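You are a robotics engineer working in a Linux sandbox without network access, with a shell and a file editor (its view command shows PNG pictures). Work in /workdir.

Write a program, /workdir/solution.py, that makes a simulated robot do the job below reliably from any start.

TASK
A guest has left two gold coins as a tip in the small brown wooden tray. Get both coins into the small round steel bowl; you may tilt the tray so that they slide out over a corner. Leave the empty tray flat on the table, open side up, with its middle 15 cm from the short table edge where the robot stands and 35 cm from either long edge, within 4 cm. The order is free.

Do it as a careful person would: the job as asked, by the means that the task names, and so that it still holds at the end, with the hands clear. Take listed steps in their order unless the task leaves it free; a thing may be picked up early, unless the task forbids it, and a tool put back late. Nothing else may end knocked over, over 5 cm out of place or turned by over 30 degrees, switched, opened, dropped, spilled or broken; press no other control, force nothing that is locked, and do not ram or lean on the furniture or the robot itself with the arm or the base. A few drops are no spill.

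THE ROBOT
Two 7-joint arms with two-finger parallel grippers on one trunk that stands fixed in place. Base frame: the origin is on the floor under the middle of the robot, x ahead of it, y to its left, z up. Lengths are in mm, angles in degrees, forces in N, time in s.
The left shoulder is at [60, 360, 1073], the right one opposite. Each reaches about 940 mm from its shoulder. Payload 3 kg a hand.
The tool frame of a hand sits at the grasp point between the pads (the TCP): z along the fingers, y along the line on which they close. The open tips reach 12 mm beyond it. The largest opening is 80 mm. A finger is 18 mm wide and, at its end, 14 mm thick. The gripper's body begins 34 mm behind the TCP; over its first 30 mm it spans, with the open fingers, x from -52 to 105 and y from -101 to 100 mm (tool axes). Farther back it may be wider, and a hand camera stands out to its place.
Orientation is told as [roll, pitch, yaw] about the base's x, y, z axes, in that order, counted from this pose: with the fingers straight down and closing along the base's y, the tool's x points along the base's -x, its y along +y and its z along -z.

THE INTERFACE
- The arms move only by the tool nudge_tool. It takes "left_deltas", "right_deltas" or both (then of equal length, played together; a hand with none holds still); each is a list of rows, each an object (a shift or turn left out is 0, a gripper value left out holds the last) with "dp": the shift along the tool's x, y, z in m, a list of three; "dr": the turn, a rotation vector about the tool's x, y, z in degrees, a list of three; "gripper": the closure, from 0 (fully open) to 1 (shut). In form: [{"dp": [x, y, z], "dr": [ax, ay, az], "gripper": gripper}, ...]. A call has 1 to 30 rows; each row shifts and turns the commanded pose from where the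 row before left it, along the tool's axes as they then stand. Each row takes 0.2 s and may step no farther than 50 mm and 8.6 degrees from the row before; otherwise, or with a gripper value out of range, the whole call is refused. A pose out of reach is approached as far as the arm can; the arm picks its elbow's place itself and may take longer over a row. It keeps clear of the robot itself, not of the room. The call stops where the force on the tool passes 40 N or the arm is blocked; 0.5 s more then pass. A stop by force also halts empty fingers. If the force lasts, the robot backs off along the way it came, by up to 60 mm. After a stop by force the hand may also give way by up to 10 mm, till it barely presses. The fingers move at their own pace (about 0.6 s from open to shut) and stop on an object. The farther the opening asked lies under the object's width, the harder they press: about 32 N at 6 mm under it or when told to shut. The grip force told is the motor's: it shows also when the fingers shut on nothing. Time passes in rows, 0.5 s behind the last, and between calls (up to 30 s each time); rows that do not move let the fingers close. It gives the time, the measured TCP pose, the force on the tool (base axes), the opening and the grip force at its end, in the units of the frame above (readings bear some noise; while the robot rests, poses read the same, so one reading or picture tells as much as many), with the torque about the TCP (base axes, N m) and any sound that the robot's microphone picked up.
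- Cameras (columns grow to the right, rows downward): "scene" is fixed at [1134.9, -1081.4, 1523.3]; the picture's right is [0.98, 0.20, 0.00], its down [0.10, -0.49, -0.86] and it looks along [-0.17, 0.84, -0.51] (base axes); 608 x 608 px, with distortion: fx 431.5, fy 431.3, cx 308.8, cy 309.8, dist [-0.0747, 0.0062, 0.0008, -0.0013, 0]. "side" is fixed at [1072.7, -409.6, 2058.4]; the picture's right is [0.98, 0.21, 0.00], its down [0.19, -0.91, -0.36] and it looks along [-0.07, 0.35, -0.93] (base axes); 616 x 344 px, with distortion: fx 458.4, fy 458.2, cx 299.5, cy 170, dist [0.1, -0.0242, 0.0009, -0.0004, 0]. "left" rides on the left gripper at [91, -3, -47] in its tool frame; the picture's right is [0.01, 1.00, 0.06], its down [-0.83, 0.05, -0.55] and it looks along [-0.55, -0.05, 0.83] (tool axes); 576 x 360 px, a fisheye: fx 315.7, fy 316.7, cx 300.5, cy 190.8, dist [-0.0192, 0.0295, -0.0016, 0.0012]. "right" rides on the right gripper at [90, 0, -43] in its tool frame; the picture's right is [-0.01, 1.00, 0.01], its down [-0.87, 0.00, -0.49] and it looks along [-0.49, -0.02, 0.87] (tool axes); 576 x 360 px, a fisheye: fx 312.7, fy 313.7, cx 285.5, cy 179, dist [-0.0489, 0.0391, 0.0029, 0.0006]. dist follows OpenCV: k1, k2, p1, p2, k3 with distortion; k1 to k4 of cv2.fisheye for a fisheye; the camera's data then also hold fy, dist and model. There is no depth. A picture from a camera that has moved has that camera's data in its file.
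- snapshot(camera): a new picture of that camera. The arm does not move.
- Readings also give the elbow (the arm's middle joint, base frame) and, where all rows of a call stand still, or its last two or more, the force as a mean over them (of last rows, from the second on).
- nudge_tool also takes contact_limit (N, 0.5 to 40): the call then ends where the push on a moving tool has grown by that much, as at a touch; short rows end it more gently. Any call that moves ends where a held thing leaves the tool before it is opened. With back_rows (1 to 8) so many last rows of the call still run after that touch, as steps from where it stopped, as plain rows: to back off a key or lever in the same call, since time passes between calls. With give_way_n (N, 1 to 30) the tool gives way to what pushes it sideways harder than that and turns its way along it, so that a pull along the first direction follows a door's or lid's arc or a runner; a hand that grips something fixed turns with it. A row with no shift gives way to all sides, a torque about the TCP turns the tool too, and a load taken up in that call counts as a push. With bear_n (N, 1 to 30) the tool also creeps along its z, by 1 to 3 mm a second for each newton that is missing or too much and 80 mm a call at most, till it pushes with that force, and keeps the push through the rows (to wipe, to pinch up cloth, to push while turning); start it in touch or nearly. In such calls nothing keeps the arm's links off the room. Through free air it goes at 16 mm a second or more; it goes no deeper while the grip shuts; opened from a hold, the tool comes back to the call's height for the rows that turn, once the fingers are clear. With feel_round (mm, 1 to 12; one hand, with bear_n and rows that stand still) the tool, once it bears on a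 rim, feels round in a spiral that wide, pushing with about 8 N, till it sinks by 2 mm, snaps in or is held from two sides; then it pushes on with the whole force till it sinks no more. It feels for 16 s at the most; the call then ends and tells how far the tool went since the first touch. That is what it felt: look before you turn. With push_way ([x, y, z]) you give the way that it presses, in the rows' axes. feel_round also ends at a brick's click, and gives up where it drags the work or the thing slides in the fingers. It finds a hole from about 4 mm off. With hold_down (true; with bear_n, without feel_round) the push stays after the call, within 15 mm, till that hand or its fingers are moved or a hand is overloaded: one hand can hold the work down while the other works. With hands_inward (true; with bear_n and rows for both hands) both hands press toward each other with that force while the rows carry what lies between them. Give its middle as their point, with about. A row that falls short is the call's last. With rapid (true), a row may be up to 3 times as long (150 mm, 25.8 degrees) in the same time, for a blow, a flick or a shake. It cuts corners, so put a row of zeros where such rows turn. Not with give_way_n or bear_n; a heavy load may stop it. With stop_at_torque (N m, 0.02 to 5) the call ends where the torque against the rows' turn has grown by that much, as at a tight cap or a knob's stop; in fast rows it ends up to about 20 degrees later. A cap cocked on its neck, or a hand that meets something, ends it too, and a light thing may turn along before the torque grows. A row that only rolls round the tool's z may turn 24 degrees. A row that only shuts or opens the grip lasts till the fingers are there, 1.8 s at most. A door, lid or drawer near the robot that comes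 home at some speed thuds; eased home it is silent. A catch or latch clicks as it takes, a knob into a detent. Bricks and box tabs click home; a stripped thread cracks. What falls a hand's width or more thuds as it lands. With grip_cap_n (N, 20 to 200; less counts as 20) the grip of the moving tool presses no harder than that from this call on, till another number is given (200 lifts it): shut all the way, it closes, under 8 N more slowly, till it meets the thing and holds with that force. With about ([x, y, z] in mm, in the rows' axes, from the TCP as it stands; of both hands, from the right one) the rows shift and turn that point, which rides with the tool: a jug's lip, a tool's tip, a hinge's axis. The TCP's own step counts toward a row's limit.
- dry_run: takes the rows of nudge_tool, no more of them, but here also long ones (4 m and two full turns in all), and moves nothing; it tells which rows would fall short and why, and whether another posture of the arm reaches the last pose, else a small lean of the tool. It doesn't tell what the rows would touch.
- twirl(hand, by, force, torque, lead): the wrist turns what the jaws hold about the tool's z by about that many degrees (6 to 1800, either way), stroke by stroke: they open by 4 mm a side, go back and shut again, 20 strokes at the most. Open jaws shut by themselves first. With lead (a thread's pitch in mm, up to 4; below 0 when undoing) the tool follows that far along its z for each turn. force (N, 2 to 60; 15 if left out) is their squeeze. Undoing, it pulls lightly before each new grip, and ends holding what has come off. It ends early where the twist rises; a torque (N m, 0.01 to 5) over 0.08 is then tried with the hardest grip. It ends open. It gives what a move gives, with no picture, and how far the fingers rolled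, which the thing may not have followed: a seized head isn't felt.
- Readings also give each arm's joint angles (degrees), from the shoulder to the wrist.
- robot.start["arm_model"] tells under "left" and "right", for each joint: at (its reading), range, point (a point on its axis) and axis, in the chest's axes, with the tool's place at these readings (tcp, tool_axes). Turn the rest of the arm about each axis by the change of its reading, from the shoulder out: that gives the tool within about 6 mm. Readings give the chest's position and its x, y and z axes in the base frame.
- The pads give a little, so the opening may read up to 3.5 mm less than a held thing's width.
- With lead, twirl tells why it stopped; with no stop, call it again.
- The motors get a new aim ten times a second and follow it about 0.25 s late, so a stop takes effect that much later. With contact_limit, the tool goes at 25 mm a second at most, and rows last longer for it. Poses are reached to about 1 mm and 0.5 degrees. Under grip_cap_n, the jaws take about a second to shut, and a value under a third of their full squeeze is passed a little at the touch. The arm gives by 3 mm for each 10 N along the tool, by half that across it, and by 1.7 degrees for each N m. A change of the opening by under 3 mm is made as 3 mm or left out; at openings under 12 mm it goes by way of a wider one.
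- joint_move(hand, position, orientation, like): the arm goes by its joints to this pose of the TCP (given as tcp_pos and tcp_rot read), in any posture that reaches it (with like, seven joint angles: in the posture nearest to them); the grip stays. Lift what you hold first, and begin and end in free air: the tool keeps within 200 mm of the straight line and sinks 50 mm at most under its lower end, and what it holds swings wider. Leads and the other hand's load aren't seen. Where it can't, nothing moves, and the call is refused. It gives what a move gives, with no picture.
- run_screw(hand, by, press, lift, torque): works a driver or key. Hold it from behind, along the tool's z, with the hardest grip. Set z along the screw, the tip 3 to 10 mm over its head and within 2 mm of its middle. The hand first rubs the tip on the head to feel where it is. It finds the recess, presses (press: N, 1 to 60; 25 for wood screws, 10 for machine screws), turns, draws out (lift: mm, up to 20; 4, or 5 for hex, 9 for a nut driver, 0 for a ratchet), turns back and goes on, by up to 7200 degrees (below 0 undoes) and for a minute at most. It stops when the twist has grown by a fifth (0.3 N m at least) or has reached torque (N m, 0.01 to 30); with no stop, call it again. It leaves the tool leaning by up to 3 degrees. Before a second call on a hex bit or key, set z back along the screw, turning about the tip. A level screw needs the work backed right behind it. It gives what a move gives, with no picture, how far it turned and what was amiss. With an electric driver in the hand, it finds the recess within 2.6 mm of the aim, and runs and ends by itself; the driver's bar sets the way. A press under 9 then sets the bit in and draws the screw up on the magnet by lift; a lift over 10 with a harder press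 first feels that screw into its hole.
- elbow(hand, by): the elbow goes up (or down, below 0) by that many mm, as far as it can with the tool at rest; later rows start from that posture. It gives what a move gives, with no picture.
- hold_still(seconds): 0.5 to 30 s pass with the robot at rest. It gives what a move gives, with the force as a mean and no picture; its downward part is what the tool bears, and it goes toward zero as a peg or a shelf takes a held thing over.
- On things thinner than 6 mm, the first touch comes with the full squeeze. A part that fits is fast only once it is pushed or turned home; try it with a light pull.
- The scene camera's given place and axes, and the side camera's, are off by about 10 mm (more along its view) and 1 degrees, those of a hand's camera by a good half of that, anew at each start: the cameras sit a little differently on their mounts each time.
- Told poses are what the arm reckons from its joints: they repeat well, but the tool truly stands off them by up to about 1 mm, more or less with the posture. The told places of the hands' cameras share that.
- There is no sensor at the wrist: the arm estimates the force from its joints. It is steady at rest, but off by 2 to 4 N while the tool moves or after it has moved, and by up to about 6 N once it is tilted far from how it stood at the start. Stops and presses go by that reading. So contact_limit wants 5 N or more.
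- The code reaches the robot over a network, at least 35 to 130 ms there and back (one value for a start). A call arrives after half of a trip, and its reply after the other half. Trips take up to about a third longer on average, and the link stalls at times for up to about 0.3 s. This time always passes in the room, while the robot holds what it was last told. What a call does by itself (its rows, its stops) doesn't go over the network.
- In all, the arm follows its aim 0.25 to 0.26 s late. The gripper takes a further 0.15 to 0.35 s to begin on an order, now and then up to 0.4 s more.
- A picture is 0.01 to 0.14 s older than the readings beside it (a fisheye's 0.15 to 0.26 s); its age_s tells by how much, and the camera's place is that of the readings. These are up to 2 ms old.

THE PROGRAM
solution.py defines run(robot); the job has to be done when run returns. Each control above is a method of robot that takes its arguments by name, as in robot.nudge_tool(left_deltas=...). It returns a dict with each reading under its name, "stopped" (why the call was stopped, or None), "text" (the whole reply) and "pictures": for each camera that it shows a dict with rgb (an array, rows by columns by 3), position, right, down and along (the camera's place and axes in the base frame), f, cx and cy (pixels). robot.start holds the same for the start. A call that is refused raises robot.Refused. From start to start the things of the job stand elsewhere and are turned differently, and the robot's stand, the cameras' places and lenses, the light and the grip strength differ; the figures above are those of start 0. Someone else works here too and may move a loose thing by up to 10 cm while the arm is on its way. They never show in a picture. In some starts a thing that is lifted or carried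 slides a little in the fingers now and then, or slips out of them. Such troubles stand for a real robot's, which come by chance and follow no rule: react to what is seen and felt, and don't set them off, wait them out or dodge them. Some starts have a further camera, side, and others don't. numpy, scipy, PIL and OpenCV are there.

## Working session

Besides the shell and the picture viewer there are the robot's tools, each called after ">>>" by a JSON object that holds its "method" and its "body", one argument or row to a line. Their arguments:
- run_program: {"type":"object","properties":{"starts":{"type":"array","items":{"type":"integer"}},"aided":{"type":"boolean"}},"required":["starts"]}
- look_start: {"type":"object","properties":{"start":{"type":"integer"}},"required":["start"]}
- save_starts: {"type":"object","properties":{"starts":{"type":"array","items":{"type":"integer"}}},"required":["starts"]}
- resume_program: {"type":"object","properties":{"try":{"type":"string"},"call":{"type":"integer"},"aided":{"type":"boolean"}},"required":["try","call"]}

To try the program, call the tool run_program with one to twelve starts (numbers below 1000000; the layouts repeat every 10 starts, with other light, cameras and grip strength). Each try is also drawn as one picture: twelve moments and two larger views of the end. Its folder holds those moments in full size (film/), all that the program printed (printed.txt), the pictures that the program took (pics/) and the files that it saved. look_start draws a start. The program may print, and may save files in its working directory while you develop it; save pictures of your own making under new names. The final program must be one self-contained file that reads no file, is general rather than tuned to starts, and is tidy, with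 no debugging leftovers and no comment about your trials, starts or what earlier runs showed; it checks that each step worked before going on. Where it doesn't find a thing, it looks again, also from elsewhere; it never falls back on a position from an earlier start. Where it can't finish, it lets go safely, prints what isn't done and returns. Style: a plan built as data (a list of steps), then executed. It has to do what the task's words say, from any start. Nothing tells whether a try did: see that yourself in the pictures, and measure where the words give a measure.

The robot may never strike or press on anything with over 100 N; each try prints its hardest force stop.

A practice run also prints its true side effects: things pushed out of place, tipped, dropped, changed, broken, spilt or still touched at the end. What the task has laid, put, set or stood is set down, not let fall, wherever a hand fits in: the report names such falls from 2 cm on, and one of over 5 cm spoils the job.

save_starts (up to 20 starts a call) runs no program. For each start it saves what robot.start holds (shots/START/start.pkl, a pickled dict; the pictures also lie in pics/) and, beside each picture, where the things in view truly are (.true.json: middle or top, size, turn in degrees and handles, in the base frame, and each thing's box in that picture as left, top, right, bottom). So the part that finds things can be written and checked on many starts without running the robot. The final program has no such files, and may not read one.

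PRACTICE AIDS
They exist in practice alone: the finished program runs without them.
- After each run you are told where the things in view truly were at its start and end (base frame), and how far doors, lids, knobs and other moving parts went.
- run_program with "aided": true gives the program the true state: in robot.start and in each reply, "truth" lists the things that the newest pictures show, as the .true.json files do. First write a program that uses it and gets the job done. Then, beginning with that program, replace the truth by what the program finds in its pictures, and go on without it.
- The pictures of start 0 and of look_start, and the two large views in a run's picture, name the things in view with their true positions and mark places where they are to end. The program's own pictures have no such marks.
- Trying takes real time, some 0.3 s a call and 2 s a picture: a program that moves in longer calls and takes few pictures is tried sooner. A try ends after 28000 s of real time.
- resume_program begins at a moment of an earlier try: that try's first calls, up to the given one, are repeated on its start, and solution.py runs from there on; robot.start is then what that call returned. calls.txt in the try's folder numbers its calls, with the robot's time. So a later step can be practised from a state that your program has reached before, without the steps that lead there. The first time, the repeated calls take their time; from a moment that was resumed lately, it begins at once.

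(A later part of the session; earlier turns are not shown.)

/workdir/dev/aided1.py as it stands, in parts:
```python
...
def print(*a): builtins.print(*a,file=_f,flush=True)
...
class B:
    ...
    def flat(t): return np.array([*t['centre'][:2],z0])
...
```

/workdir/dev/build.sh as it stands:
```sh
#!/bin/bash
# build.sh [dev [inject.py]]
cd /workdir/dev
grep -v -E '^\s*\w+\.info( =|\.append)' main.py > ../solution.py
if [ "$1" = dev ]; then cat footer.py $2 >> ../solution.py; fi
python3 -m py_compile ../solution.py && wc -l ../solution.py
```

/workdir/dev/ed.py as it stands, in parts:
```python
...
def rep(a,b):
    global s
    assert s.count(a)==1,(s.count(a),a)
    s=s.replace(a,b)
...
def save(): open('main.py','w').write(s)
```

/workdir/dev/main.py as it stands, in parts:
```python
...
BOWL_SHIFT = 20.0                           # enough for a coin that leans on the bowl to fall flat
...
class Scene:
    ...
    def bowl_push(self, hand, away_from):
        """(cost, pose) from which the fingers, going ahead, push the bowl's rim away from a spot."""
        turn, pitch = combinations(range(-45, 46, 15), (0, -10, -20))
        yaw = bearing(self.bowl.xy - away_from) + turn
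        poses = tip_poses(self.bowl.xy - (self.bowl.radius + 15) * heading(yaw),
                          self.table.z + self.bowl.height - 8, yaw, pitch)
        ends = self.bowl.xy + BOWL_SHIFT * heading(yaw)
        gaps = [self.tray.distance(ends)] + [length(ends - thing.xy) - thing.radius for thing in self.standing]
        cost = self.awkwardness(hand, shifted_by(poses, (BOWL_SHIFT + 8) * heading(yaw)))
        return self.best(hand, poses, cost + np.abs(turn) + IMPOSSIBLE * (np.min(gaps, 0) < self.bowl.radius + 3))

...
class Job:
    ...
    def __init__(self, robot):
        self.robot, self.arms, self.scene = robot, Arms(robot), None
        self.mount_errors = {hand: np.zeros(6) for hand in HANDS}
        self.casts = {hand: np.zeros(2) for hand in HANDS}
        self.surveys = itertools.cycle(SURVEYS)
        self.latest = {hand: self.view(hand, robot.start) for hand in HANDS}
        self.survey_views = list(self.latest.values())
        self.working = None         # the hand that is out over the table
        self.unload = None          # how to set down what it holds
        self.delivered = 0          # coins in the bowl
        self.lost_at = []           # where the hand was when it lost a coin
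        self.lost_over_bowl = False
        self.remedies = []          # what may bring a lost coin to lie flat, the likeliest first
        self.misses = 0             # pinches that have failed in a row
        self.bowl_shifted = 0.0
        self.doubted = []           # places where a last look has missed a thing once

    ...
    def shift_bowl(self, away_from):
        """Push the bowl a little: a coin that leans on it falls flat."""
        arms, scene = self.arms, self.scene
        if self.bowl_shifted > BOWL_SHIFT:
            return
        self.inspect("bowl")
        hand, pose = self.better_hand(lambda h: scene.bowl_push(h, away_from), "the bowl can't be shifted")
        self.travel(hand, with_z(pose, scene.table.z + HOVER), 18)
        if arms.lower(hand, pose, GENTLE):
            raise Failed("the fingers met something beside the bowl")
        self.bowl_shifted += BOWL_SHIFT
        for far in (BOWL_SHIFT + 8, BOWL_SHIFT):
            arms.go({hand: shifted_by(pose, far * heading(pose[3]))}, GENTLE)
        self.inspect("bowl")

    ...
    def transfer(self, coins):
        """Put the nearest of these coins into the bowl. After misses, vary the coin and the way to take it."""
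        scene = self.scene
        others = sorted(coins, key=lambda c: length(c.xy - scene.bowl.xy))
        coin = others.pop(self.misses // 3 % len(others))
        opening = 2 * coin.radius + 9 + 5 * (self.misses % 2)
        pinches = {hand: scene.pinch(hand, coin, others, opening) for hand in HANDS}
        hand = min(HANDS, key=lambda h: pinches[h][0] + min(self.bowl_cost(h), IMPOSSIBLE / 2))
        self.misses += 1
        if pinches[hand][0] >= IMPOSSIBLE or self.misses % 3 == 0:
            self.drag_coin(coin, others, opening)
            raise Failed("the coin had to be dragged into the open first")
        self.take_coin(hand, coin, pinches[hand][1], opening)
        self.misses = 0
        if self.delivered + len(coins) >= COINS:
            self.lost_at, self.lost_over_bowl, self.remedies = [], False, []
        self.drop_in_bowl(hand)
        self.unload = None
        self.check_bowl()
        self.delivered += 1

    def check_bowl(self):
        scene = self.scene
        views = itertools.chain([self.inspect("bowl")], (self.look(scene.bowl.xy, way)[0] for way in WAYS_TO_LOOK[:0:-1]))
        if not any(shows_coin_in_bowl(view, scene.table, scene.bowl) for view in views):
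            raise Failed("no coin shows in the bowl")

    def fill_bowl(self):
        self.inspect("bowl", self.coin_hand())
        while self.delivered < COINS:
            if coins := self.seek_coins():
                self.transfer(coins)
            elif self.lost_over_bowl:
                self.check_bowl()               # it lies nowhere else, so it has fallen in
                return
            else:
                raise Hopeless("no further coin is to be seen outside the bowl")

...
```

```bash
cd /workdir/runs && grep -E "^      >" 010_start48/trace.txt | awk '{print $2}' | sort | uniq -c; grep -n -E "see " 010_start48/trace.txt | awk '{ $1=$1; print }' | cut -c1-150 | awk 'NR%4==1' | head -60
```

```text
     30 bill
     28 coin
      2 fan
      3 small
11: see 10 (array([ 721.2, -123.9]), 1, array([140. , 95.9])) [770.8 89.1] [(215, 885, 23)]
56: see 18 False [785.9 8.1] [(215, 885, 23)]
75: see 23 (array([596.8, 64.8]), 0, array([140.5, 96.6])) [786.1 7.6] [(215, 885, 23), (88, 975, -24)]
112: see 29 (array([596.9, 64.8]), 0, array([140.6, 96.6])) [787.2 7.8] [(215, 885, 23), (88, 975, -24)]
135: see 35 (array([596.8, 64.8]), 0, array([140.4, 96.5])) [785.9 8.8] [(215, 885, 23), (215, 912, 24), (88, 975, -24), (88, 989, -33)]
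143: see 39 (array([596.8, 64.9]), 0, array([139.5, 98.1])) [785.5 10.1] [(215, 885, 23), (215, 912, 24), (88, 975, -24), (88, 981, 161)]
151: see 43 (array([596.4, 65.8]), 0, array([140.8, 98.2])) False [(215, 885, 23), (215, 912, 24), (88, 975, -24), (88, 981, 161)]
175: see 49 (array([550.6, 66.3]), 0, array([140.3, 96.6])) [786. 9.6] [(215, 885, 23), (215, 912, 24), (88, 975, -24), (88, 981, 161)]
183: see 53 (array([551.2, 64.7]), 0, array([140.8, 98.7])) False [(215, 885, 23), (215, 912, 24), (88, 975, -24)]
191: see 57 (array([549.8, 65.7]), 0, array([141.1, 97.9])) False [(215, 885, 23), (215, 912, 24), (215, 930, 27), (88, 975, -24)]
216: see 63 (array([548.5, 111.1]), 0, array([138.9, 96. ])) False [(215, 885, 23), (215, 912, 24), (215, 930, 27), (215, 942, 17), (88, 975, -24)]
224: see 67 (array([548.6, 111. ]), 1, array([139.5, 95.7])) False [(215, 885, 23), (215, 912, 24), (215, 930, 27), (215, 942, 17), (88, 975, -24)]
232: see 71 (array([549.1, 110.8]), 0, array([139.6, 97.6])) False [(215, 885, 23), (215, 912, 24), (215, 930, 27), (215, 942, 17), (88, 975, -24)]
249: see 75 False [805. 5.4] [(215, 885, 23), (215, 912, 24), (215, 930, 27), (215, 942, 17), (88, 975, -24), (88, 989, -31)]
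257: see 79 False [806.1 5.7] [(215, 885, 23), (215, 912, 24), (215, 930, 27), (215, 942, 17), (88, 975, -24), (88, 989, -31)]
265: see 83 False [804.1 5.4] [(215, 885, 23), (215, 912, 24), (215, 930, 27), (215, 942, 17), (88, 975, -24)]
288: see 89 False [804.8 5. ] [(215, 885, 23), (215, 912, 24), (215, 930, 27), (215, 942, 17), (88, 975, -24)]
296: see 93 False [807. 2.9] [(215, 885, 23), (215, 912, 24), (215, 930, 27), (215, 942, 17), (88, 975, -24)]
304: see 97 False [803.8 5.4] [(215, 885, 23), (215, 912, 24), (215, 930, 27), (215, 942, 17), (88, 975, -24)]
320: see 101 (array([548.5, 112.9]), 0, array([140. , 96.5])) False [(215, 885, 23), (215, 912, 24), (215, 930, 27), (215, 942, 17), (88, 975, -24)]
329: see 105 (array([548.6, 111.9]), 0, array([139.2, 95.8])) [814.9 -8.3] [(215, 885, 23), (215, 912, 24), (215, 930, 27), (215, 942, 17), (88, 975, 
337: see 109 (array([549. , 111.3]), 0, array([139. , 96.1])) [814.4 -8.7] [(215, 885, 23), (215, 912, 24), (215, 930, 27), (215, 942, 17), (88, 975, 
361: see 115 (array([548. , 112.8]), 0, array([140. , 96.5])) False [(215, 885, 23), (215, 912, 24), (215, 930, 27), (215, 942, 17), (88, 975, -24)]
369: see 119 (array([547. , 111.9]), 0, array([139.8, 96. ])) [814.3 -9.3] [(215, 885, 23), (215, 912, 24), (215, 930, 27), (215, 942, 17), (88, 975, 
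378: see 123 (array([548.5, 111.9]), 1, array([139.5, 96.4])) [812.9 -8.6] [(215, 885, 23), (215, 912, 24), (215, 930, 27), (215, 942, 17), (88, 975, 
402: see 129 (array([546. , 156.9]), 0, array([138.1, 95.5])) False [(215, 885, 23), (215, 912, 24), (215, 930, 27), (215, 942, 17), (88, 975, -24)]
410: see 133 (array([546.4, 156.5]), 0, array([139., 95.])) False [(215, 885, 23), (215, 912, 24), (215, 930, 27), (215, 942, 17), (88, 975, -24)]
418: see 137 (array([546.8, 156.3]), 0, array([139.1, 96. ])) False [(215, 885, 23), (215, 912, 24), (215, 930, 27), (215, 942, 17), (88, 975, -24)]
438: see 143 False [818.2 -8.7] [(215, 885, 23), (215, 912, 24), (215, 930, 27), (215, 942, 17), (88, 975, -24)]
447: see 147 False [815.4 -8.4] [(215, 885, 23), (215, 912, 24), (215, 930, 27), (215, 942, 17), (215, 966, 7), (88, 975, -24)]
455: see 151 (array([549.7, 155.4]), 0, array([143. , 98.7])) [815.3 -9.4] [(215, 885, 23), (215, 912, 24), (215, 930, 27), (215, 942, 17), (215, 966,
463: see 155 (array([549.3, 154.7]), 0, array([139.4, 96. ])) False [(215, 885, 23), (215, 912, 24), (215, 930, 27), (215, 942, 17), (215, 966, 7), (8
473: see 159 False [815. -8.9] [(215, 885, 23), (215, 912, 24), (215, 932, 23), (88, 975, -24)]
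482: see 163 False [815.9 -7.9] [(215, 885, 23), (215, 912, 24), (215, 932, 23), (215, 907, 39), (88, 975, -24)]
491: see 167 False [814.9 -8.4] [(215, 885, 23), (215, 912, 24), (215, 932, 23), (215, 907, 39), (88, 975, -24)]
```

```bash
cd /workdir/runs && sed -n 36,135p 010_start45/trace.txt | cut -c1-220
```

```text
29 place_tray/carry_tray/let_go/rise/go r 41.8 [568.8, 62.3, 812.2] [0.0, 4.7] Fz -0.4 w 21.4 
30 place_tray/inspect/look/travel/go r 43.7 [538.0, 105.9, 904.1] [-0.2, 5.5] Fz 1.6 w 79.7 
   see 15 (array([566.1, 103.6]), 5, array([128. ,  85.9])) [716.9  73. ] [(215, 812, 175), (88, 896, 33)]
32 fill_bowl/inspect/look/travel/go r 45.8 [690.0, 75.0, 904.2] [0.1, 5.0] Fz 0.9 w 79.7 
   see 16 False [719.2  72.8] [(215, 812, 175), (88, 896, 33)]
34 nearby/inspect/look/travel/go r 47.6 [538.6, 106.7, 904.1] [-0.1, 5.4] Fz 0.7 w 79.7 
   see 17 (array([566.3, 103.7]), 5, array([127.2,  86. ])) [716.4  73.2] [(215, 812, 175), (88, 896, 33)]
36 fill_bowl/transfer/take_coin/travel/go r 50.0 [591.2, 104.9, 811.5] [0.0, 40.1] Fz 0.9 w 36.5 
38 fill_bowl/transfer/take_coin/touch_down/lower r 53.2 [590.1, 105.2, 774.1] [0.0, 40.0] Fz 2.9 w 36.5 
39 fill_bowl/transfer/take_coin/touch_down/lower r 56.1 [590.2, 105.2, 766.4] [0.0, 40.0] Fz 2.7 w 36.5 stopped in row 11 (right hand): the force on the tool changed by as much as was asked; the
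40 fill_bowl/transfer/take_coin/touch_down r 56.9 [590.2, 105.3, 766.4] [0.0, 40.0] Fz 4.5 w 36.5 
41 fill_bowl/transfer/take_coin/grip r 58.5 [590.3, 105.5, 766.4] [0.0, 40.0] Fz 5.1 w 25.7 
42 fill_bowl/transfer/take_coin/carry_coin/go r 60.1 [589.9, 105.3, 804.3] [0.0, 40.0] Fz 0.4 w 25.7 
      > coin [591.0, 105.0, 793.0] 4.0 0
43 fill_bowl/transfer/faulty/carry_coin/go r 61.9 [676.0, 82.8, 805.0] [-1.1, 36.6] Fz 2.8 w 25.7 
      > coin [677.0, 83.0, 794.0] 1.0 1
44 fill_bowl/transfer/faulty/grip r 63.5 [675.9, 82.8, 805.0] [-1.1, 36.6] Fz 2.6 w 59.8 
      > coin [646.0, 101.0, 751.0] 133.0 180
45 fill_bowl/transfer/faulty/go r 64.5 [674.8, 83.8, 816.0] [-1.7, 36.6] Fz 1.6 w 59.8 
      > small steel bowl [723.0, 96.0, 769.0] -12.0 0
46 fill_bowl/transfer/faulty/go r 65.7 [703.9, 75.8, 817.1] [-1.5, 35.6] Fz -0.4 w 59.8 
      > small steel bowl [729.0, 139.0, 769.0] -12.0 0
47 fill_bowl/transfer/faulty/grip r 67.9 [703.7, 76.0, 816.9] [-1.5, 35.3] Fz -0.3 w 0.0 
48 fill_bowl/inspect/look/travel/go r 69.6 [689.2, 75.1, 904.4] [-0.2, 5.1] Fz 0.4 w 79.9 
   see 19 False [729.1 139.4] [(215, 812, 175), (215, 833, 184), (88, 896, 33)]
50 fill_bowl/inspect/look/travel/go r 71.0 [670.4, 122.9, 964.9] [0.2, 20.6] Fz -0.1 w 79.9 
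   see 20 False [729.4 139.6] [(215, 812, 175), (215, 833, 184), (88, 896, 33)]
52 nearby/inspect/look/travel/go r 73.0 [539.1, 106.3, 903.5] [-0.2, 5.0] Fz 1.9 w 79.9 
   see 21 (array([565.5, 104.3]), 5, array([126.6,  85.9])) [726.6 139.9] [(215, 812, 175), (215, 833, 184), (88, 896, 33)]
54 fill_bowl/transfer/take_coin/travel/go r 75.6 [542.0, 102.6, 812.6] [0.4, 45.1] Fz 1.0 w 36.7 
56 fill_bowl/transfer/take_coin/touch_down/lower r 78.8 [541.6, 102.2, 773.5] [0.0, 45.1] Fz 1.9 w 36.7 
57 fill_bowl/transfer/take_coin/touch_down/lower r 81.5 [541.9, 101.8, 766.5] [0.0, 45.0] Fz 1.7 w 36.5 stopped in row 10 (right hand): the force on the tool changed by as much as was asked; the
58 fill_bowl/transfer/take_coin/touch_down r 82.3 [541.9, 101.8, 766.5] [0.0, 45.0] Fz 3.4 w 36.5 
59 fill_bowl/transfer/take_coin/grip r 83.9 [542.0, 101.8, 766.5] [-0.1, 45.0] Fz 4.3 w 25.6 
60 fill_bowl/transfer/take_coin/carry_coin/go r 85.5 [541.5, 101.8, 804.2] [0.0, 45.0] Fz -0.4 w 25.6 
      > coin [542.0, 101.0, 793.0] 5.0 0
61 fill_bowl/transfer/faulty/carry_coin/go r 87.9 [689.3, 130.5, 807.9] [-13.0, 36.6] Fz 0.3 w 25.6 
      > coin [692.0, 131.0, 797.0] -5.0 13
62 fill_bowl/transfer/faulty/grip r 89.5 [689.3, 130.5, 808.0] [-13.0, 36.6] Fz 0.0 w 59.6 
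      > coin [677.0, 127.0, 764.0] -88.0 90
63 fill_bowl/transfer/faulty/go r 90.5 [689.0, 131.3, 819.1] [-13.0, 37.1] Fz -1.2 w 59.6 
64 fill_bowl/transfer/faulty/go r 91.7 [719.2, 136.9, 820.0] [-15.3, 35.3] Fz 2.3 w 59.6 
65 fill_bowl/transfer/faulty/grip r 93.5 [719.3, 137.0, 820.2] [-15.6, 35.3] Fz 1.4 w 0.0 
66 fill_bowl/inspect/look/travel/go r 95.2 [667.8, 123.1, 965.0] [-0.2, 20.4] Fz 1.4 w 79.9 
   see 23 False [729.8 140. ] [(215, 812, 175), (215, 833, 184), (88, 896, 33)]
68 nearby/inspect/look/travel/go r 97.1 [538.2, 106.6, 904.2] [-0.1, 5.0] Fz 2.3 w 79.9 
   see 24 (array([565.7, 104.1]), 5, array([126.4,  86. ])) [727.  139.4] [(215, 812, 175), (215, 833, 184), (88, 896, 33)]
70 nearby/look_for_coins/look/travel/go r 99.5 [657.9, 136.3, 963.1] [0.0, 5.0] Fz -1.3 w 79.9 
   see 25 False [729.1 139.7] [(215, 812, 175), (215, 833, 184), (88, 896, 33)]
72 fill_bowl/transfer/take_coin/travel/go r 101.8 [646.5, 101.9, 812.4] [0.0, 5.0] Fz 0.2 w 37.3 
74 fill_bowl/transfer/take_coin/touch_down/lower r 105.3 [645.7, 102.6, 769.5] [0.0, 5.1] Fz 1.1 w 37.3 
75 fill_bowl/transfer/take_coin/touch_down/lower r 108.0 [647.4, 101.8, 762.4] [0.0, 5.0] Fz 0.9 w 37.3 stopped in row 11 (right hand): the force on the tool changed by as much as was asked; the
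76 fill_bowl/transfer/take_coin/touch_down r 108.8 [646.9, 101.7, 762.4] [0.0, 5.1] Fz 2.8 w 37.3 
77 fill_bowl/transfer/take_coin/grip r 110.5 [646.6, 102.1, 762.4] [0.3, 5.1] Fz 3.8 w 25.4 
78 fill_bowl/transfer/take_coin/carry_coin/go r 112.2 [647.0, 101.2, 804.4] [0.3, 5.1] Fz 0.3 w 25.4 
      > coin [648.0, 101.0, 793.0] 140.0 180
79 fill_bowl/transfer/faulty/carry_coin/go r 113.7 [696.9, 123.2, 807.9] [-11.6, 23.7] Fz 0.8 w 25.4 
      > coin [700.0, 124.0, 797.0] 158.0 168
80 fill_bowl/transfer/faulty/grip r 115.3 [696.6, 124.2, 807.9] [-11.6, 23.7] Fz 1.1 w 60.3 
      > coin [741.0, 143.0, 755.0] 58.0 0
81 fill_bowl/transfer/faulty/go r 116.3 [696.6, 124.2, 819.3] [-11.3, 24.0] Fz -0.9 w 60.3 
82 fill_bowl/transfer/faulty/go r 117.5 [724.0, 136.3, 820.3] [-17.4, 34.3] Fz 0.2 w 60.3 
83 fill_bowl/transfer/faulty/grip r 119.5 [724.0, 136.3, 820.5] [-17.4, 34.3] Fz 0.3 w 0.0 
84 fill_bowl/inspect/look/travel/go r 121.2 [670.8, 122.6, 964.4] [0.0, 20.4] Fz -0.4 w 79.9 
   see 27 False [727.9 139.3] [(215, 812, 175), (215, 833, 184), (88, 896, 33)]
86 nearby/inspect/look/travel/go r 123.1 [539.1, 106.4, 904.1] [0.2, 4.9] Fz 0.0 w 79.9 
   see 28 (array([565.3, 104. ]), 5, array([126.,  86.])) [726.4 139.3] [(215, 812, 175), (215, 833, 184), (88, 896, 33)]
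88 nearby/look_for_coins/look/travel/go r 125.4 [662.3, 136.8, 965.1] [-0.3, 5.5] Fz -0.8 w 79.9 
   see 29 False [730.4 139.2] [(215, 812, 175), (215, 833, 184), (88, 896, 33)]
90 nearby/look_for_coins/look/travel/go r 127.7 [537.9, 106.3, 904.0] [0.1, 5.0] Fz 2.1 w 79.9 
   see 30 (array([565.8, 104. ]), 4, array([126.2,  85.8])) [726.6 139.2] [(215, 812, 175), (215, 833, 184), (88, 896, 33)]
92 nearby/look_for_coins/look/travel/go r 130.3 [636.5, 133.7, 1033.8] [0.0, 5.1] Fz 0.4 w 79.9 
   see 31 False [729.5 139.1] [(215, 812, 175), (215, 833, 184), (88, 896, 33)]
94 nearby/look_for_coins/look/travel/go r 132.8 [479.7, 100.7, 1034.4] [0.0, 5.0] Fz -0.5 w 79.9 
   see 32 (array([564.9, 103.9]), 5, array([125.7,  85.9])) [727.9 139.8] [(215, 812, 175), (215, 833, 184), (88, 896, 33)]
96 nearby/look_for_coins/look/travel/go r 135.7 [701.2, 140.1, 939.2] [-9.7, 5.5] Fz 1.3 w 79.9 
   see 33 False [729.9 139. ] [(215, 812, 175), (215, 833, 184), (88, 896, 33)]
98 nearby/look_for_coins/look/travel/go r 138.8 [553.4, 129.1, 923.8] [0.0, -54.8] Fz 1.2 w 79.9 
   see 34 (array([565. , 103.3]), 5, array([126. ,  87.9])) [727.4 139.5] [(215, 812, 175), (215, 833, 184), (88, 896, 33)]
100 nearby/look_for_coins/look/travel/go r 143.1 [684.9, 90.6, 984.4] [0.0, 55.3] Fz 1.2 w 79.9 
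   see 35 (array([567.7, 105.3]), 5, array([129. ,  89.7])) [729.5 139.9] [(215, 812, 175), (215, 833, 184), (88, 896, 33)]
102 nearby/look_for_coins/look/travel/go r 145.4 [545.7, 83.6, 924.0] [-0.1, 55.2] Fz 0.3 w 79.9 
   see 36 (array([565.6, 105. ]), 5, array([125.8,  87. ])) [727.4 139.7] [(215, 812, 175), (215, 833, 184), (88, 896, 33)]
104 nearby/look_for_coins/look/travel/go r 148.4 [658.4, 135.6, 993.6] [0.2, 5.1] Fz 1.9 w 79.9 
   see 37 False [729.3 138.9] [(215, 812, 175), (215, 833, 184), (88, 896, 33)]
106 nearby/look_for_coins/look/travel/go r 150.5 [600.0, 112.5, 906.1] [19.9, 5.2] Fz 0.7 w 79.9 
   see 38 (array([566.1, 103.5]), 5, array([125.9,  88.3])) False [(215, 812, 175), (215, 833, 184), (88, 896, 33)]
108 shift_bowl/inspect/look/travel/go r 152.8 [670.6, 121.5, 964.7] [0.0, 20.2] Fz -0.3 w 79.9 
   see 39 False [729.7 139.4] [(215, 812, 175), (215, 833, 184), (88, 896, 33)]
110 seek_coins/wrap/shift_bowl/travel/go r 154.9 [696.0, 92.4, 812.3] [-10.0, 54.7] Fz 0.1 w 18.0 
111 fill_bowl/seek_coins/wrap/shift_bowl/lower r 156.9 [695.1, 91.6, 791.0] [-10.0, 54.6] Fz 1.0 w 18.0 
112 fill_bowl/seek_coins/wrap/shift_bowl/go r 159.3 [712.3, 113.7, 791.2] [-10.0, 54.6] Fz -0.7 w 18.0 
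      > coin [753.0, 158.0, 755.0] 57.0 0
      > small steel bowl [741.0, 154.0, 769.0] -13.0 0
113 fill_bowl/seek_coins/wrap/shift_bowl/go r 160.5 [707.5, 108.2, 791.0] [-10.0, 54.3] Fz 0.3 w 18.0 
114 inspect/look/travel/rise/go r 161.9 [707.4, 108.6, 811.8] [-10.0, 54.3] Fz -0.1 w 18.0 
115 shift_bowl/inspect/look/travel/go r 163.7 [670.2, 121.9, 965.1] [0.2, 20.2] Fz 2.2 w 79.6 
   see 40 False [741.4 154.6] [(215, 812, 175), (215, 833, 184), (88, 896, 33)]
117 inspect/look/travel/park/go r 167.6 [471.0, -370.6, 1083.2] [-9.8, 35.2] Fz -0.9 w 79.6 
118 nearby/inspect/look/travel/go l 170.2 [529.3, 103.1, 889.1] [10.0, 5.5] Fz -0.3 w 79.9 
```

```bash
cd /workdir/runs && sed -n 30,60p 010_start48/trace.txt | cut -c1-220; grep -n -B2 "small" 010_start48/trace.txt | cut -c1-200; ls 010_start48; tail -5 010_start48/calls.txt
```

```text
      > bill tray [599.0, 65.0, 762.0] 1.0 0
26 place_tray/carry_tray/let_go/set_down/grip r 38.7 [598.6, 18.9, 769.6] [-0.3, 0.8] Fz -0.7 w 22.1 
27 place_tray/carry_tray/let_go/rise/go r 40.5 [598.7, 18.6, 811.5] [-0.2, 0.7] Fz -0.6 w 22.1 
28 place_tray/inspect/look/travel/go r 41.9 [574.8, 58.6, 902.2] [0.0, 0.7] Fz -0.5 w 79.8 
   see 14 (array([597.9,  65.1]), 1, array([139.7,  95.4])) [769.  88.] [(215, 885, 23)]
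30 inspect/look/travel/park/go r 45.6 [469.3, -369.6, 1083.3] [-10.1, 35.0] Fz 0.3 w 79.8 
31 fill_bowl/inspect/look/travel/go l 48.8 [744.4, 87.9, 909.5] [0.2, 0.9] Fz 1.0 w 80.0 
   see 15 False [770.7  89.5] [(215, 885, 23)]
33 nearby/inspect/look/travel/go l 51.0 [572.4, 65.0, 909.6] [-0.2, 0.9] Fz 0.9 w 80.0 
   see 16 (array([598.7,  65.9]), 1, array([141.8,  96.6])) [771.6  88.4] [(215, 885, 23)]
35 fill_bowl/transfer/take_coin/travel/go l 53.2 [626.2, 66.5, 810.9] [-0.1, -25.1] Fz -0.2 w 35.1 
37 fill_bowl/transfer/take_coin/touch_down/lower l 56.5 [625.7, 66.7, 772.9] [-0.1, -25.1] Fz 0.4 w 35.1 
38 fill_bowl/transfer/take_coin/touch_down/lower l 59.0 [626.7, 65.6, 767.5] [0.4, -25.1] Fz 2.0 w 35.1 stopped in row 9 (left hand): the force on the tool changed by as much as was asked; the c
39 fill_bowl/transfer/take_coin/touch_down/lower l 60.4 [626.2, 65.8, 767.5] [0.4, -25.1] Fz 2.6 w 34.9 stopped in row 4 (left hand): the force on the tool changed by as much as was asked; the c
40 fill_bowl/transfer/take_coin/touch_down l 61.2 [626.4, 65.8, 767.4] [0.3, -25.0] Fz 4.0 w 34.9 
41 fill_bowl/transfer/take_coin/grip l 62.8 [626.6, 66.0, 767.3] [0.3, -25.0] Fz 4.2 w 23.1 
      > coin [629.0, 66.0, 756.0] -13.0 0
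42 fill_bowl/transfer/take_coin/carry_coin/go l 64.5 [625.4, 66.4, 804.2] [-0.2, -25.0] Fz -0.4 w 23.1 
      > coin [628.0, 66.0, 793.0] -13.0 1
43 fill_bowl/transfer/faulty/carry_coin/go l 65.9 [673.2, 73.6, 803.8] [-0.4, -23.4] Fz 1.3 w 23.1 
      > coin [675.0, 73.0, 792.0] -11.0 1
44 fill_bowl/transfer/faulty/grip l 67.7 [673.2, 73.5, 803.8] [0.1, -23.4] Fz 1.1 w 60.3 
45 fill_bowl/transfer/faulty/go l 68.7 [674.4, 74.0, 816.5] [-0.4, -23.4] Fz 1.8 w 60.3 
46 fill_bowl/transfer/faulty/go l 70.0 [703.4, 78.7, 815.8] [0.0, -22.2] Fz 0.1 w 60.3 
47 fill_bowl/transfer/faulty/grip l 71.8 [703.4, 78.7, 815.8] [0.0, -22.2] Fz -0.1 w 0.0 
48 fill_bowl/inspect/look/travel/go l 73.2 [745.8, 87.7, 909.1] [-0.1, 0.8] Fz 0.9 w 79.8 
   see 18 False [785.9   8.1] [(215, 885, 23)]
50 fill_bowl/inspect/look/travel/go l 74.9 [761.5, 8.1, 908.4] [0.0, 0.8] Fz 0.5 w 79.8 
   see 19 False [786.3   8.3] [(215, 885, 23), (88, 975, -24)]
52 nearby/inspect/look/travel/go l 77.1 [573.6, 64.5, 909.5] [-0.1, 0.8] Fz 0.6 w 79.8 
   see 20 (array([596.4,  64.8]), 0, array([140. ,  96.6])) [785.6   8. ] [(215, 885, 23), (88, 975, -24)]
65-59 fill_bowl/transfer/take_coin/grip l 87.8 [698.1, 74.2, 763.0] [-0.2, -24.9] Fz 5.1 w 23.1 
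66-      > coin [698.0, 75.0, 751.0] -160.0 180
67:      > small steel bowl [787.0, 7.0, 769.0] 130.0 0
--
239-      > coin [808.0, 5.0, 757.0] 103.0 7
240-      > coin [804.0, 20.0, 755.0] 53.0 0
241:      > small steel bowl [804.0, 4.0, 769.0] 130.0 0
--
312-      > coin [820.0, -8.0, 757.0] 104.0 7
313-      > coin [816.0, 7.0, 755.0] 54.0 0
314:      > small steel bowl [816.0, -8.0, 769.0] 131.0 0
calls.txt
film
film.png
log2.pkl
pics
printed.txt
solution.py
trace.txt
468 720.4 s nudge_tool
469 722.0 s nudge_tool
470 724.2 s nudge_tool
471 724.3 s snapshot
472 727.4 s nudge_tool
```

```bash
cd /workdir/dev && cat ed.py && cat > e5.py <<'EOF'
from ed import *
rep("""        self.bowl_shifted = 0.0
""", """        self.bowl_shifted = False
""")
rep('''        """Push the bowl a little: a coin that leans on it falls flat."""
        arms, scene = self.arms, self.scene
        if self.bowl_shifted > BOWL_SHIFT:
''', '''        """Push the bowl a little, once only: a coin that leans on it falls flat."""
        arms, scene = self.arms, self.scene
        if self.bowl_shifted:
''')
rep("        self.bowl_shifted += BOWL_SHIFT\n", "        self.bowl_shifted = True\n")
rep("IMPOSSIBLE * (np.min(gaps, 0) < self.bowl.radius + 3))", "IMPOSSIBLE * (np.min(gaps, 0) < self.bowl.radius + 8))")
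rep("""                self.check_bowl()               # it lies nowhere else, so it has fallen in
                return
""", """                self.check_bowl()
                print("A coin slipped out over the bowl and shows nowhere else: it is taken to lie in it.")
                return
""")
save()
EOF
python3 e5.py && awk 'length>105 {print FILENAME": "FNR": "length}' main.py | wc -l && awk 'length>100 {print FNR": "length}' main.py | wc -l; ./build.sh dev
```

```text
s=open('main.py').read()
def rep(a,b):
    global s
    assert s.count(a)==1,(s.count(a),a)
    s=s.replace(a,b)
def between(a,b,new):
    global s
    i=s.index(a); j=s.index(b,i)
    s=s[:i]+new+s[j:]
def save(): open('main.py','w').write(s)
37
71
1418 ../solution.py
```

>>> {"method": "run_program", "body": {
  "starts": [50,51,52,53,54,55,56,57,58,59]
}}

```text
start 50: the program ran to its end; ended at 106 s after 76 calls; force stops 0; side effects: none; picture: runs/011_start50/film.png
truly, at the start (base frame, mm): coin middle [698.0, -236.0, 754.0], turned -5.0 degrees; small steel bowl middle [666.0, 103.0, 767.0], turned 5.0 degrees; coin middle [751.0, -240.0, 754.0], turned -5.0 degrees; bill tray middle [725.0, -238.0, 760.0], turned -5.0 degrees; first aisle table top [1069.0, -75.0, 749.0], turned -5.0 degrees; nozzle cap middle [867.0, -107.0, 936.0], turned 33.0 degrees; jar cap middle [936.0, 6.0, 822.0], turned 67.0 degrees; ketchup bottle middle [867.0, -107.0, 829.0], turned 33.0 degrees; chilli flakes jar middle [936.0, 6.0, 780.0], turned 67.0 degrees; jar cap middle [950.0, -128.0, 822.0], turned -167.0 degrees; spoon middle [1015.0, -76.0, 832.0], turned -148.0 degrees
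truly, at the end (base frame, mm): coin middle [665.0, 104.0, 755.0], turned 0.0 degrees; small steel bowl middle [666.0, 103.0, 767.0], turned 5.0 degrees; coin middle [667.0, 103.0, 754.0], turned 0.0 degrees; bill tray middle [623.0, -40.0, 760.0], turned -5.0 degrees; first aisle table top [1069.0, -75.0, 749.0], turned -5.0 degrees
Done: both coins are in the bowl, and the tray lies at its place.
goal [620.  -38.6] z 748.4 cpu 13 pics 29

start 51: the program ran to its end; ended at 107 s after 76 calls; force stops 0; side effects: none; picture: runs/011_start51/film.png
truly, at the start (base frame, mm): coin middle [686.0, -220.0, 753.0], turned -5.0 degrees; small steel bowl middle [770.0, 4.0, 767.0], turned 13.0 degrees; coin middle [734.0, -224.0, 753.0], turned -5.0 degrees; bill tray middle [710.0, -222.0, 759.0], turned -5.0 degrees; first aisle table top [1054.0, -59.0, 748.0], turned -5.0 degrees; nozzle cap middle [870.0, -27.0, 935.0], turned -11.0 degrees
truly, at the end (base frame, mm): coin middle [768.0, 6.0, 755.0], turned -34.0 degrees; small steel bowl middle [769.0, 5.0, 767.0], turned 13.0 degrees; coin middle [770.0, 6.0, 753.0], turned -34.0 degrees; bill tray middle [609.0, -22.0, 759.0], turned -5.0 degrees; first aisle table top [1054.0, -59.0, 748.0], turned -5.0 degrees
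Done: both coins are in the bowl, and the tray lies at its place.
goal [606.2 -22.5] z 748.8 cpu 13 pics 29

start 52: the program ran to its end; ended at 119 s after 79 calls; force stops 0; side effects: none; picture: runs/011_start52/film.png
truly, at the start (base frame, mm): coin middle [718.0, -101.0, 747.0], turned 4.0 degrees; small steel bowl middle [793.0, 219.0, 760.0], turned -64.0 degrees; coin middle [769.0, -98.0, 747.0], turned 4.0 degrees; bill tray middle [743.0, -100.0, 753.0], turned 4.0 degrees; first aisle table top [1061.0, 111.0, 741.0], turned 4.0 degrees; nozzle cap middle [866.0, 45.0, 928.0], turned -14.0 degrees; ketchup bottle middle [866.0, 45.0, 821.0], turned -14.0 degrees
truly, at the end (base frame, mm): coin middle [793.0, 219.0, 748.0], turned 38.0 degrees; small steel bowl middle [793.0, 221.0, 760.0], turned -64.0 degrees; coin middle [792.0, 222.0, 746.0], turned 18.0 degrees; bill tray middle [613.0, 84.0, 753.0], turned 3.0 degrees; first aisle table top [1061.0, 111.0, 741.0], turned 4.0 degrees
Done: both coins are in the bowl, and the tray lies at its place.
goal [611.5  82.8] z 740.4 cpu 14 pics 30

start 53: the program ran to its end; ended at 119 s after 78 calls; force stops 0; side effects: none; picture: runs/011_start53/film.png
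truly, at the start (base frame, mm): coin middle [671.0, -124.0, 756.0], turned -2.0 degrees; small steel bowl middle [774.0, 136.0, 769.0], turned 163.0 degrees; coin middle [725.0, -126.0, 756.0], turned -2.0 degrees; bill tray middle [698.0, -125.0, 762.0], turned -2.0 degrees; nozzle cap middle [850.0, 24.0, 938.0], turned -63.0 degrees; ketchup bottle middle [850.0, 24.0, 831.0], turned -63.0 degrees; jar cap middle [946.0, 151.0, 824.0], turned 46.0 degrees
truly, at the end (base frame, mm): coin middle [768.0, 132.0, 758.0], turned 7.0 degrees; small steel bowl middle [771.0, 133.0, 769.0], turned 163.0 degrees; coin middle [770.0, 136.0, 756.0], turned 7.0 degrees; bill tray middle [586.0, 68.0, 762.0], turned -2.0 degrees; first aisle table top [1034.0, 54.0, 751.0], turned -2.0 degrees
Done: both coins are in the bowl, and the tray lies at its place.
goal [586.   67.4] z 751.3 cpu 13 pics 29

start 54: the program ran to its end; ended at 112 s after 77 calls; force stops 0; side effects: none; picture: runs/011_start54/film.png
truly, at the start (base frame, mm): coin middle [684.0, -218.0, 743.0], turned -5.0 degrees; small steel bowl middle [775.0, 75.0, 757.0], turned 67.0 degrees; coin middle [732.0, -222.0, 743.0], turned -5.0 degrees; bill tray middle [708.0, -220.0, 749.0], turned -5.0 degrees; first aisle table top [1053.0, -61.0, 738.0], turned -5.0 degrees; nozzle cap middle [884.0, 6.0, 925.0], turned -54.0 degrees
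truly, at the end (base frame, mm): coin middle [771.0, 72.0, 746.0], turned 20.0 degrees; small steel bowl middle [772.0, 72.0, 757.0], turned 68.0 degrees; coin middle [772.0, 74.0, 744.0], turned 23.0 degrees; bill tray middle [606.0, -19.0, 749.0], turned -6.0 degrees; first aisle table top [1053.0, -61.0, 738.0], turned -5.0 degrees
Done: both coins are in the bowl, and the tray lies at its place.
goal [605.  -20.2] z 739.8 cpu 14 pics 29

start 55: the program ran to its end; ended at 119 s after 82 calls; force stops 0; side effects: none; picture: runs/011_start55/film.png
truly, at the start (base frame, mm): coin middle [676.0, -76.0, 755.0], turned 5.0 degrees; small steel bowl middle [719.0, 72.0, 769.0], turned -12.0 degrees; coin middle [725.0, -72.0, 755.0], turned 5.0 degrees; bill tray middle [701.0, -74.0, 761.0], turned 5.0 degrees; nozzle cap middle [813.0, 174.0, 937.0], turned 10.0 degrees; ketchup bottle middle [813.0, 174.0, 830.0], turned 10.0 degrees; jar cap middle [896.0, 196.0, 824.0], turned 89.0 degrees; jar cap middle [896.0, 33.0, 824.0], turned 154.0 degrees; chilli flakes jar middle [896.0, 196.0, 781.0], turned 89.0 degrees; oregano jar middle [896.0, 33.0, 781.0], turned 154.0 degrees
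truly, at the end (base frame, mm): coin middle [715.0, 73.0, 757.0], turned -7.0 degrees; small steel bowl middle [717.0, 73.0, 769.0], turned -13.0 degrees; coin middle [717.0, 72.0, 755.0], turned 0.0 degrees; bill tray middle [567.0, 105.0, 761.0], turned 5.0 degrees; nozzle cap middle [813.0, 174.0, 937.0], turned 10.0 degrees
Done: both coins are in the bowl, and the tray lies at its place.
goal [565.1 104.3] z 750.5 cpu 14 pics 32

start 56: the program ran to its end; ended at 113 s after 77 calls; force stops 0; side effects: none; picture: runs/011_start56/film.png
truly, at the start (base frame, mm): coin middle [640.0, -208.0, 747.0], turned -4.0 degrees; small steel bowl middle [787.0, 61.0, 760.0], turned -103.0 degrees; coin middle [693.0, -211.0, 747.0], turned -4.0 degrees; bill tray middle [666.0, -209.0, 754.0], turned -4.0 degrees; first aisle table top [1008.0, -43.0, 742.0], turned -4.0 degrees; nozzle cap middle [830.0, -49.0, 929.0], turned 7.0 degrees; ketchup bottle middle [830.0, -49.0, 822.0], turned 7.0 degrees; jar cap middle [902.0, 40.0, 816.0], turned 101.0 degrees
truly, at the end (base frame, mm): coin middle [784.0, 55.0, 749.0], turned 4.0 degrees; small steel bowl middle [786.0, 59.0, 760.0], turned -104.0 degrees; coin middle [786.0, 59.0, 747.0], turned -10.0 degrees; bill tray middle [564.0, -10.0, 754.0], turned -4.0 degrees; first aisle table top [1008.0, -43.0, 742.0], turned -4.0 degrees
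Done: both coins are in the bowl, and the tray lies at its place.
goal [561.1 -12.6] z 743.5 cpu 14 pics 29

start 57: the program ran to its end; ended at 114 s after 77 calls; force stops 0; side effects: none; picture: runs/011_start57/film.png
truly, at the start (base frame, mm): coin middle [722.0, -105.0, 751.0], turned 2.0 degrees; small steel bowl middle [662.0, 209.0, 765.0], turned -20.0 degrees; coin middle [772.0, -103.0, 751.0], turned 2.0 degrees; bill tray middle [747.0, -104.0, 757.0], turned 2.0 degrees; first aisle table top [1070.0, 98.0, 746.0], turned 2.0 degrees; nozzle cap middle [860.0, 135.0, 933.0], turned -31.0 degrees; ketchup bottle middle [860.0, 135.0, 826.0], turned -31.0 degrees; jar cap middle [971.0, 181.0, 820.0], turned 95.0 degrees
truly, at the end (base frame, mm): coin middle [662.0, 209.0, 753.0], turned 11.0 degrees; small steel bowl middle [662.0, 209.0, 765.0], turned -20.0 degrees; coin middle [659.0, 210.0, 751.0], turned -1.0 degrees; bill tray middle [622.0, 83.0, 757.0], turned 2.0 degrees; first aisle table top [1070.0, 98.0, 746.0], turned 2.0 degrees
Done: both coins are in the bowl, and the tray lies at its place.
goal [620.7  82.3] z 746.9 cpu 14 pics 29

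start 58: the program ran to its end; ended at 114 s after 77 calls; force stops 0; side effects: none; picture: runs/011_start58/film.png
truly, at the start (base frame, mm): coin middle [695.0, -124.0, 756.0], turned 1.0 degrees; small steel bowl middle [771.0, 88.0, 769.0], turned 125.0 degrees; coin middle [749.0, -123.0, 756.0], turned 1.0 degrees; bill tray middle [722.0, -123.0, 762.0], turned 1.0 degrees; first aisle table top [1049.0, 71.0, 750.0], turned 1.0 degrees; nozzle cap middle [886.0, 22.0, 937.0], turned -13.0 degrees; ketchup bottle middle [886.0, 22.0, 830.0], turned -13.0 degrees; jar cap middle [975.0, 160.0, 824.0], turned 50.0 degrees; chilli flakes jar middle [975.0, 160.0, 781.0], turned 50.0 degrees; fork middle [1017.0, 89.0, 838.0], turned 141.0 degrees
truly, at the end (base frame, mm): coin middle [769.0, 87.0, 757.0], turned 10.0 degrees; small steel bowl middle [771.0, 88.0, 769.0], turned 125.0 degrees; coin middle [772.0, 87.0, 755.0], turned -2.0 degrees; bill tray middle [605.0, 72.0, 762.0], turned 0.0 degrees; first aisle table top [1049.0, 71.0, 750.0], turned 1.0 degrees
Done: both coins are in the bowl, and the tray lies at its place.
goal [599.4  64.1] z 750.8 cpu 13 pics 29

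start 59: the program ran to its end; ended at 110 s after 78 calls; force stops 0; side effects: none; picture: runs/011_start59/film.png
truly, at the start (base frame, mm): coin middle [714.0, -122.0, 746.0], turned 0.0 degrees; small steel bowl middle [800.0, -12.0, 759.0], turned 108.0 degrees; coin middle [765.0, -122.0, 746.0], turned 0.0 degrees; bill tray middle [739.0, -122.0, 752.0], turned 0.0 degrees; first aisle table top [1069.0, 68.0, 741.0], turned 0.0 degrees; nozzle cap middle [907.0, 40.0, 928.0], turned -28.0 degrees; ketchup bottle middle [907.0, 40.0, 821.0], turned -28.0 degrees; jar cap middle [942.0, 153.0, 814.0], turned 50.0 degrees; chilli flakes jar middle [942.0, 153.0, 772.0], turned 50.0 degrees; jar cap middle [984.0, 63.0, 814.0], turned 176.0 degrees
truly, at the end (base frame, mm): coin middle [797.0, -12.0, 748.0], turned -18.0 degrees; small steel bowl middle [800.0, -12.0, 759.0], turned 107.0 degrees; coin middle [800.0, -10.0, 746.0], turned -20.0 degrees; bill tray middle [619.0, 69.0, 752.0], turned 0.0 degrees; first aisle table top [1069.0, 68.0, 741.0], turned 0.0 degrees
Done: both coins are in the bowl, and the tray lies at its place.
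goal [619.2  68. ] z 741.1 cpu 13 pics 30
```

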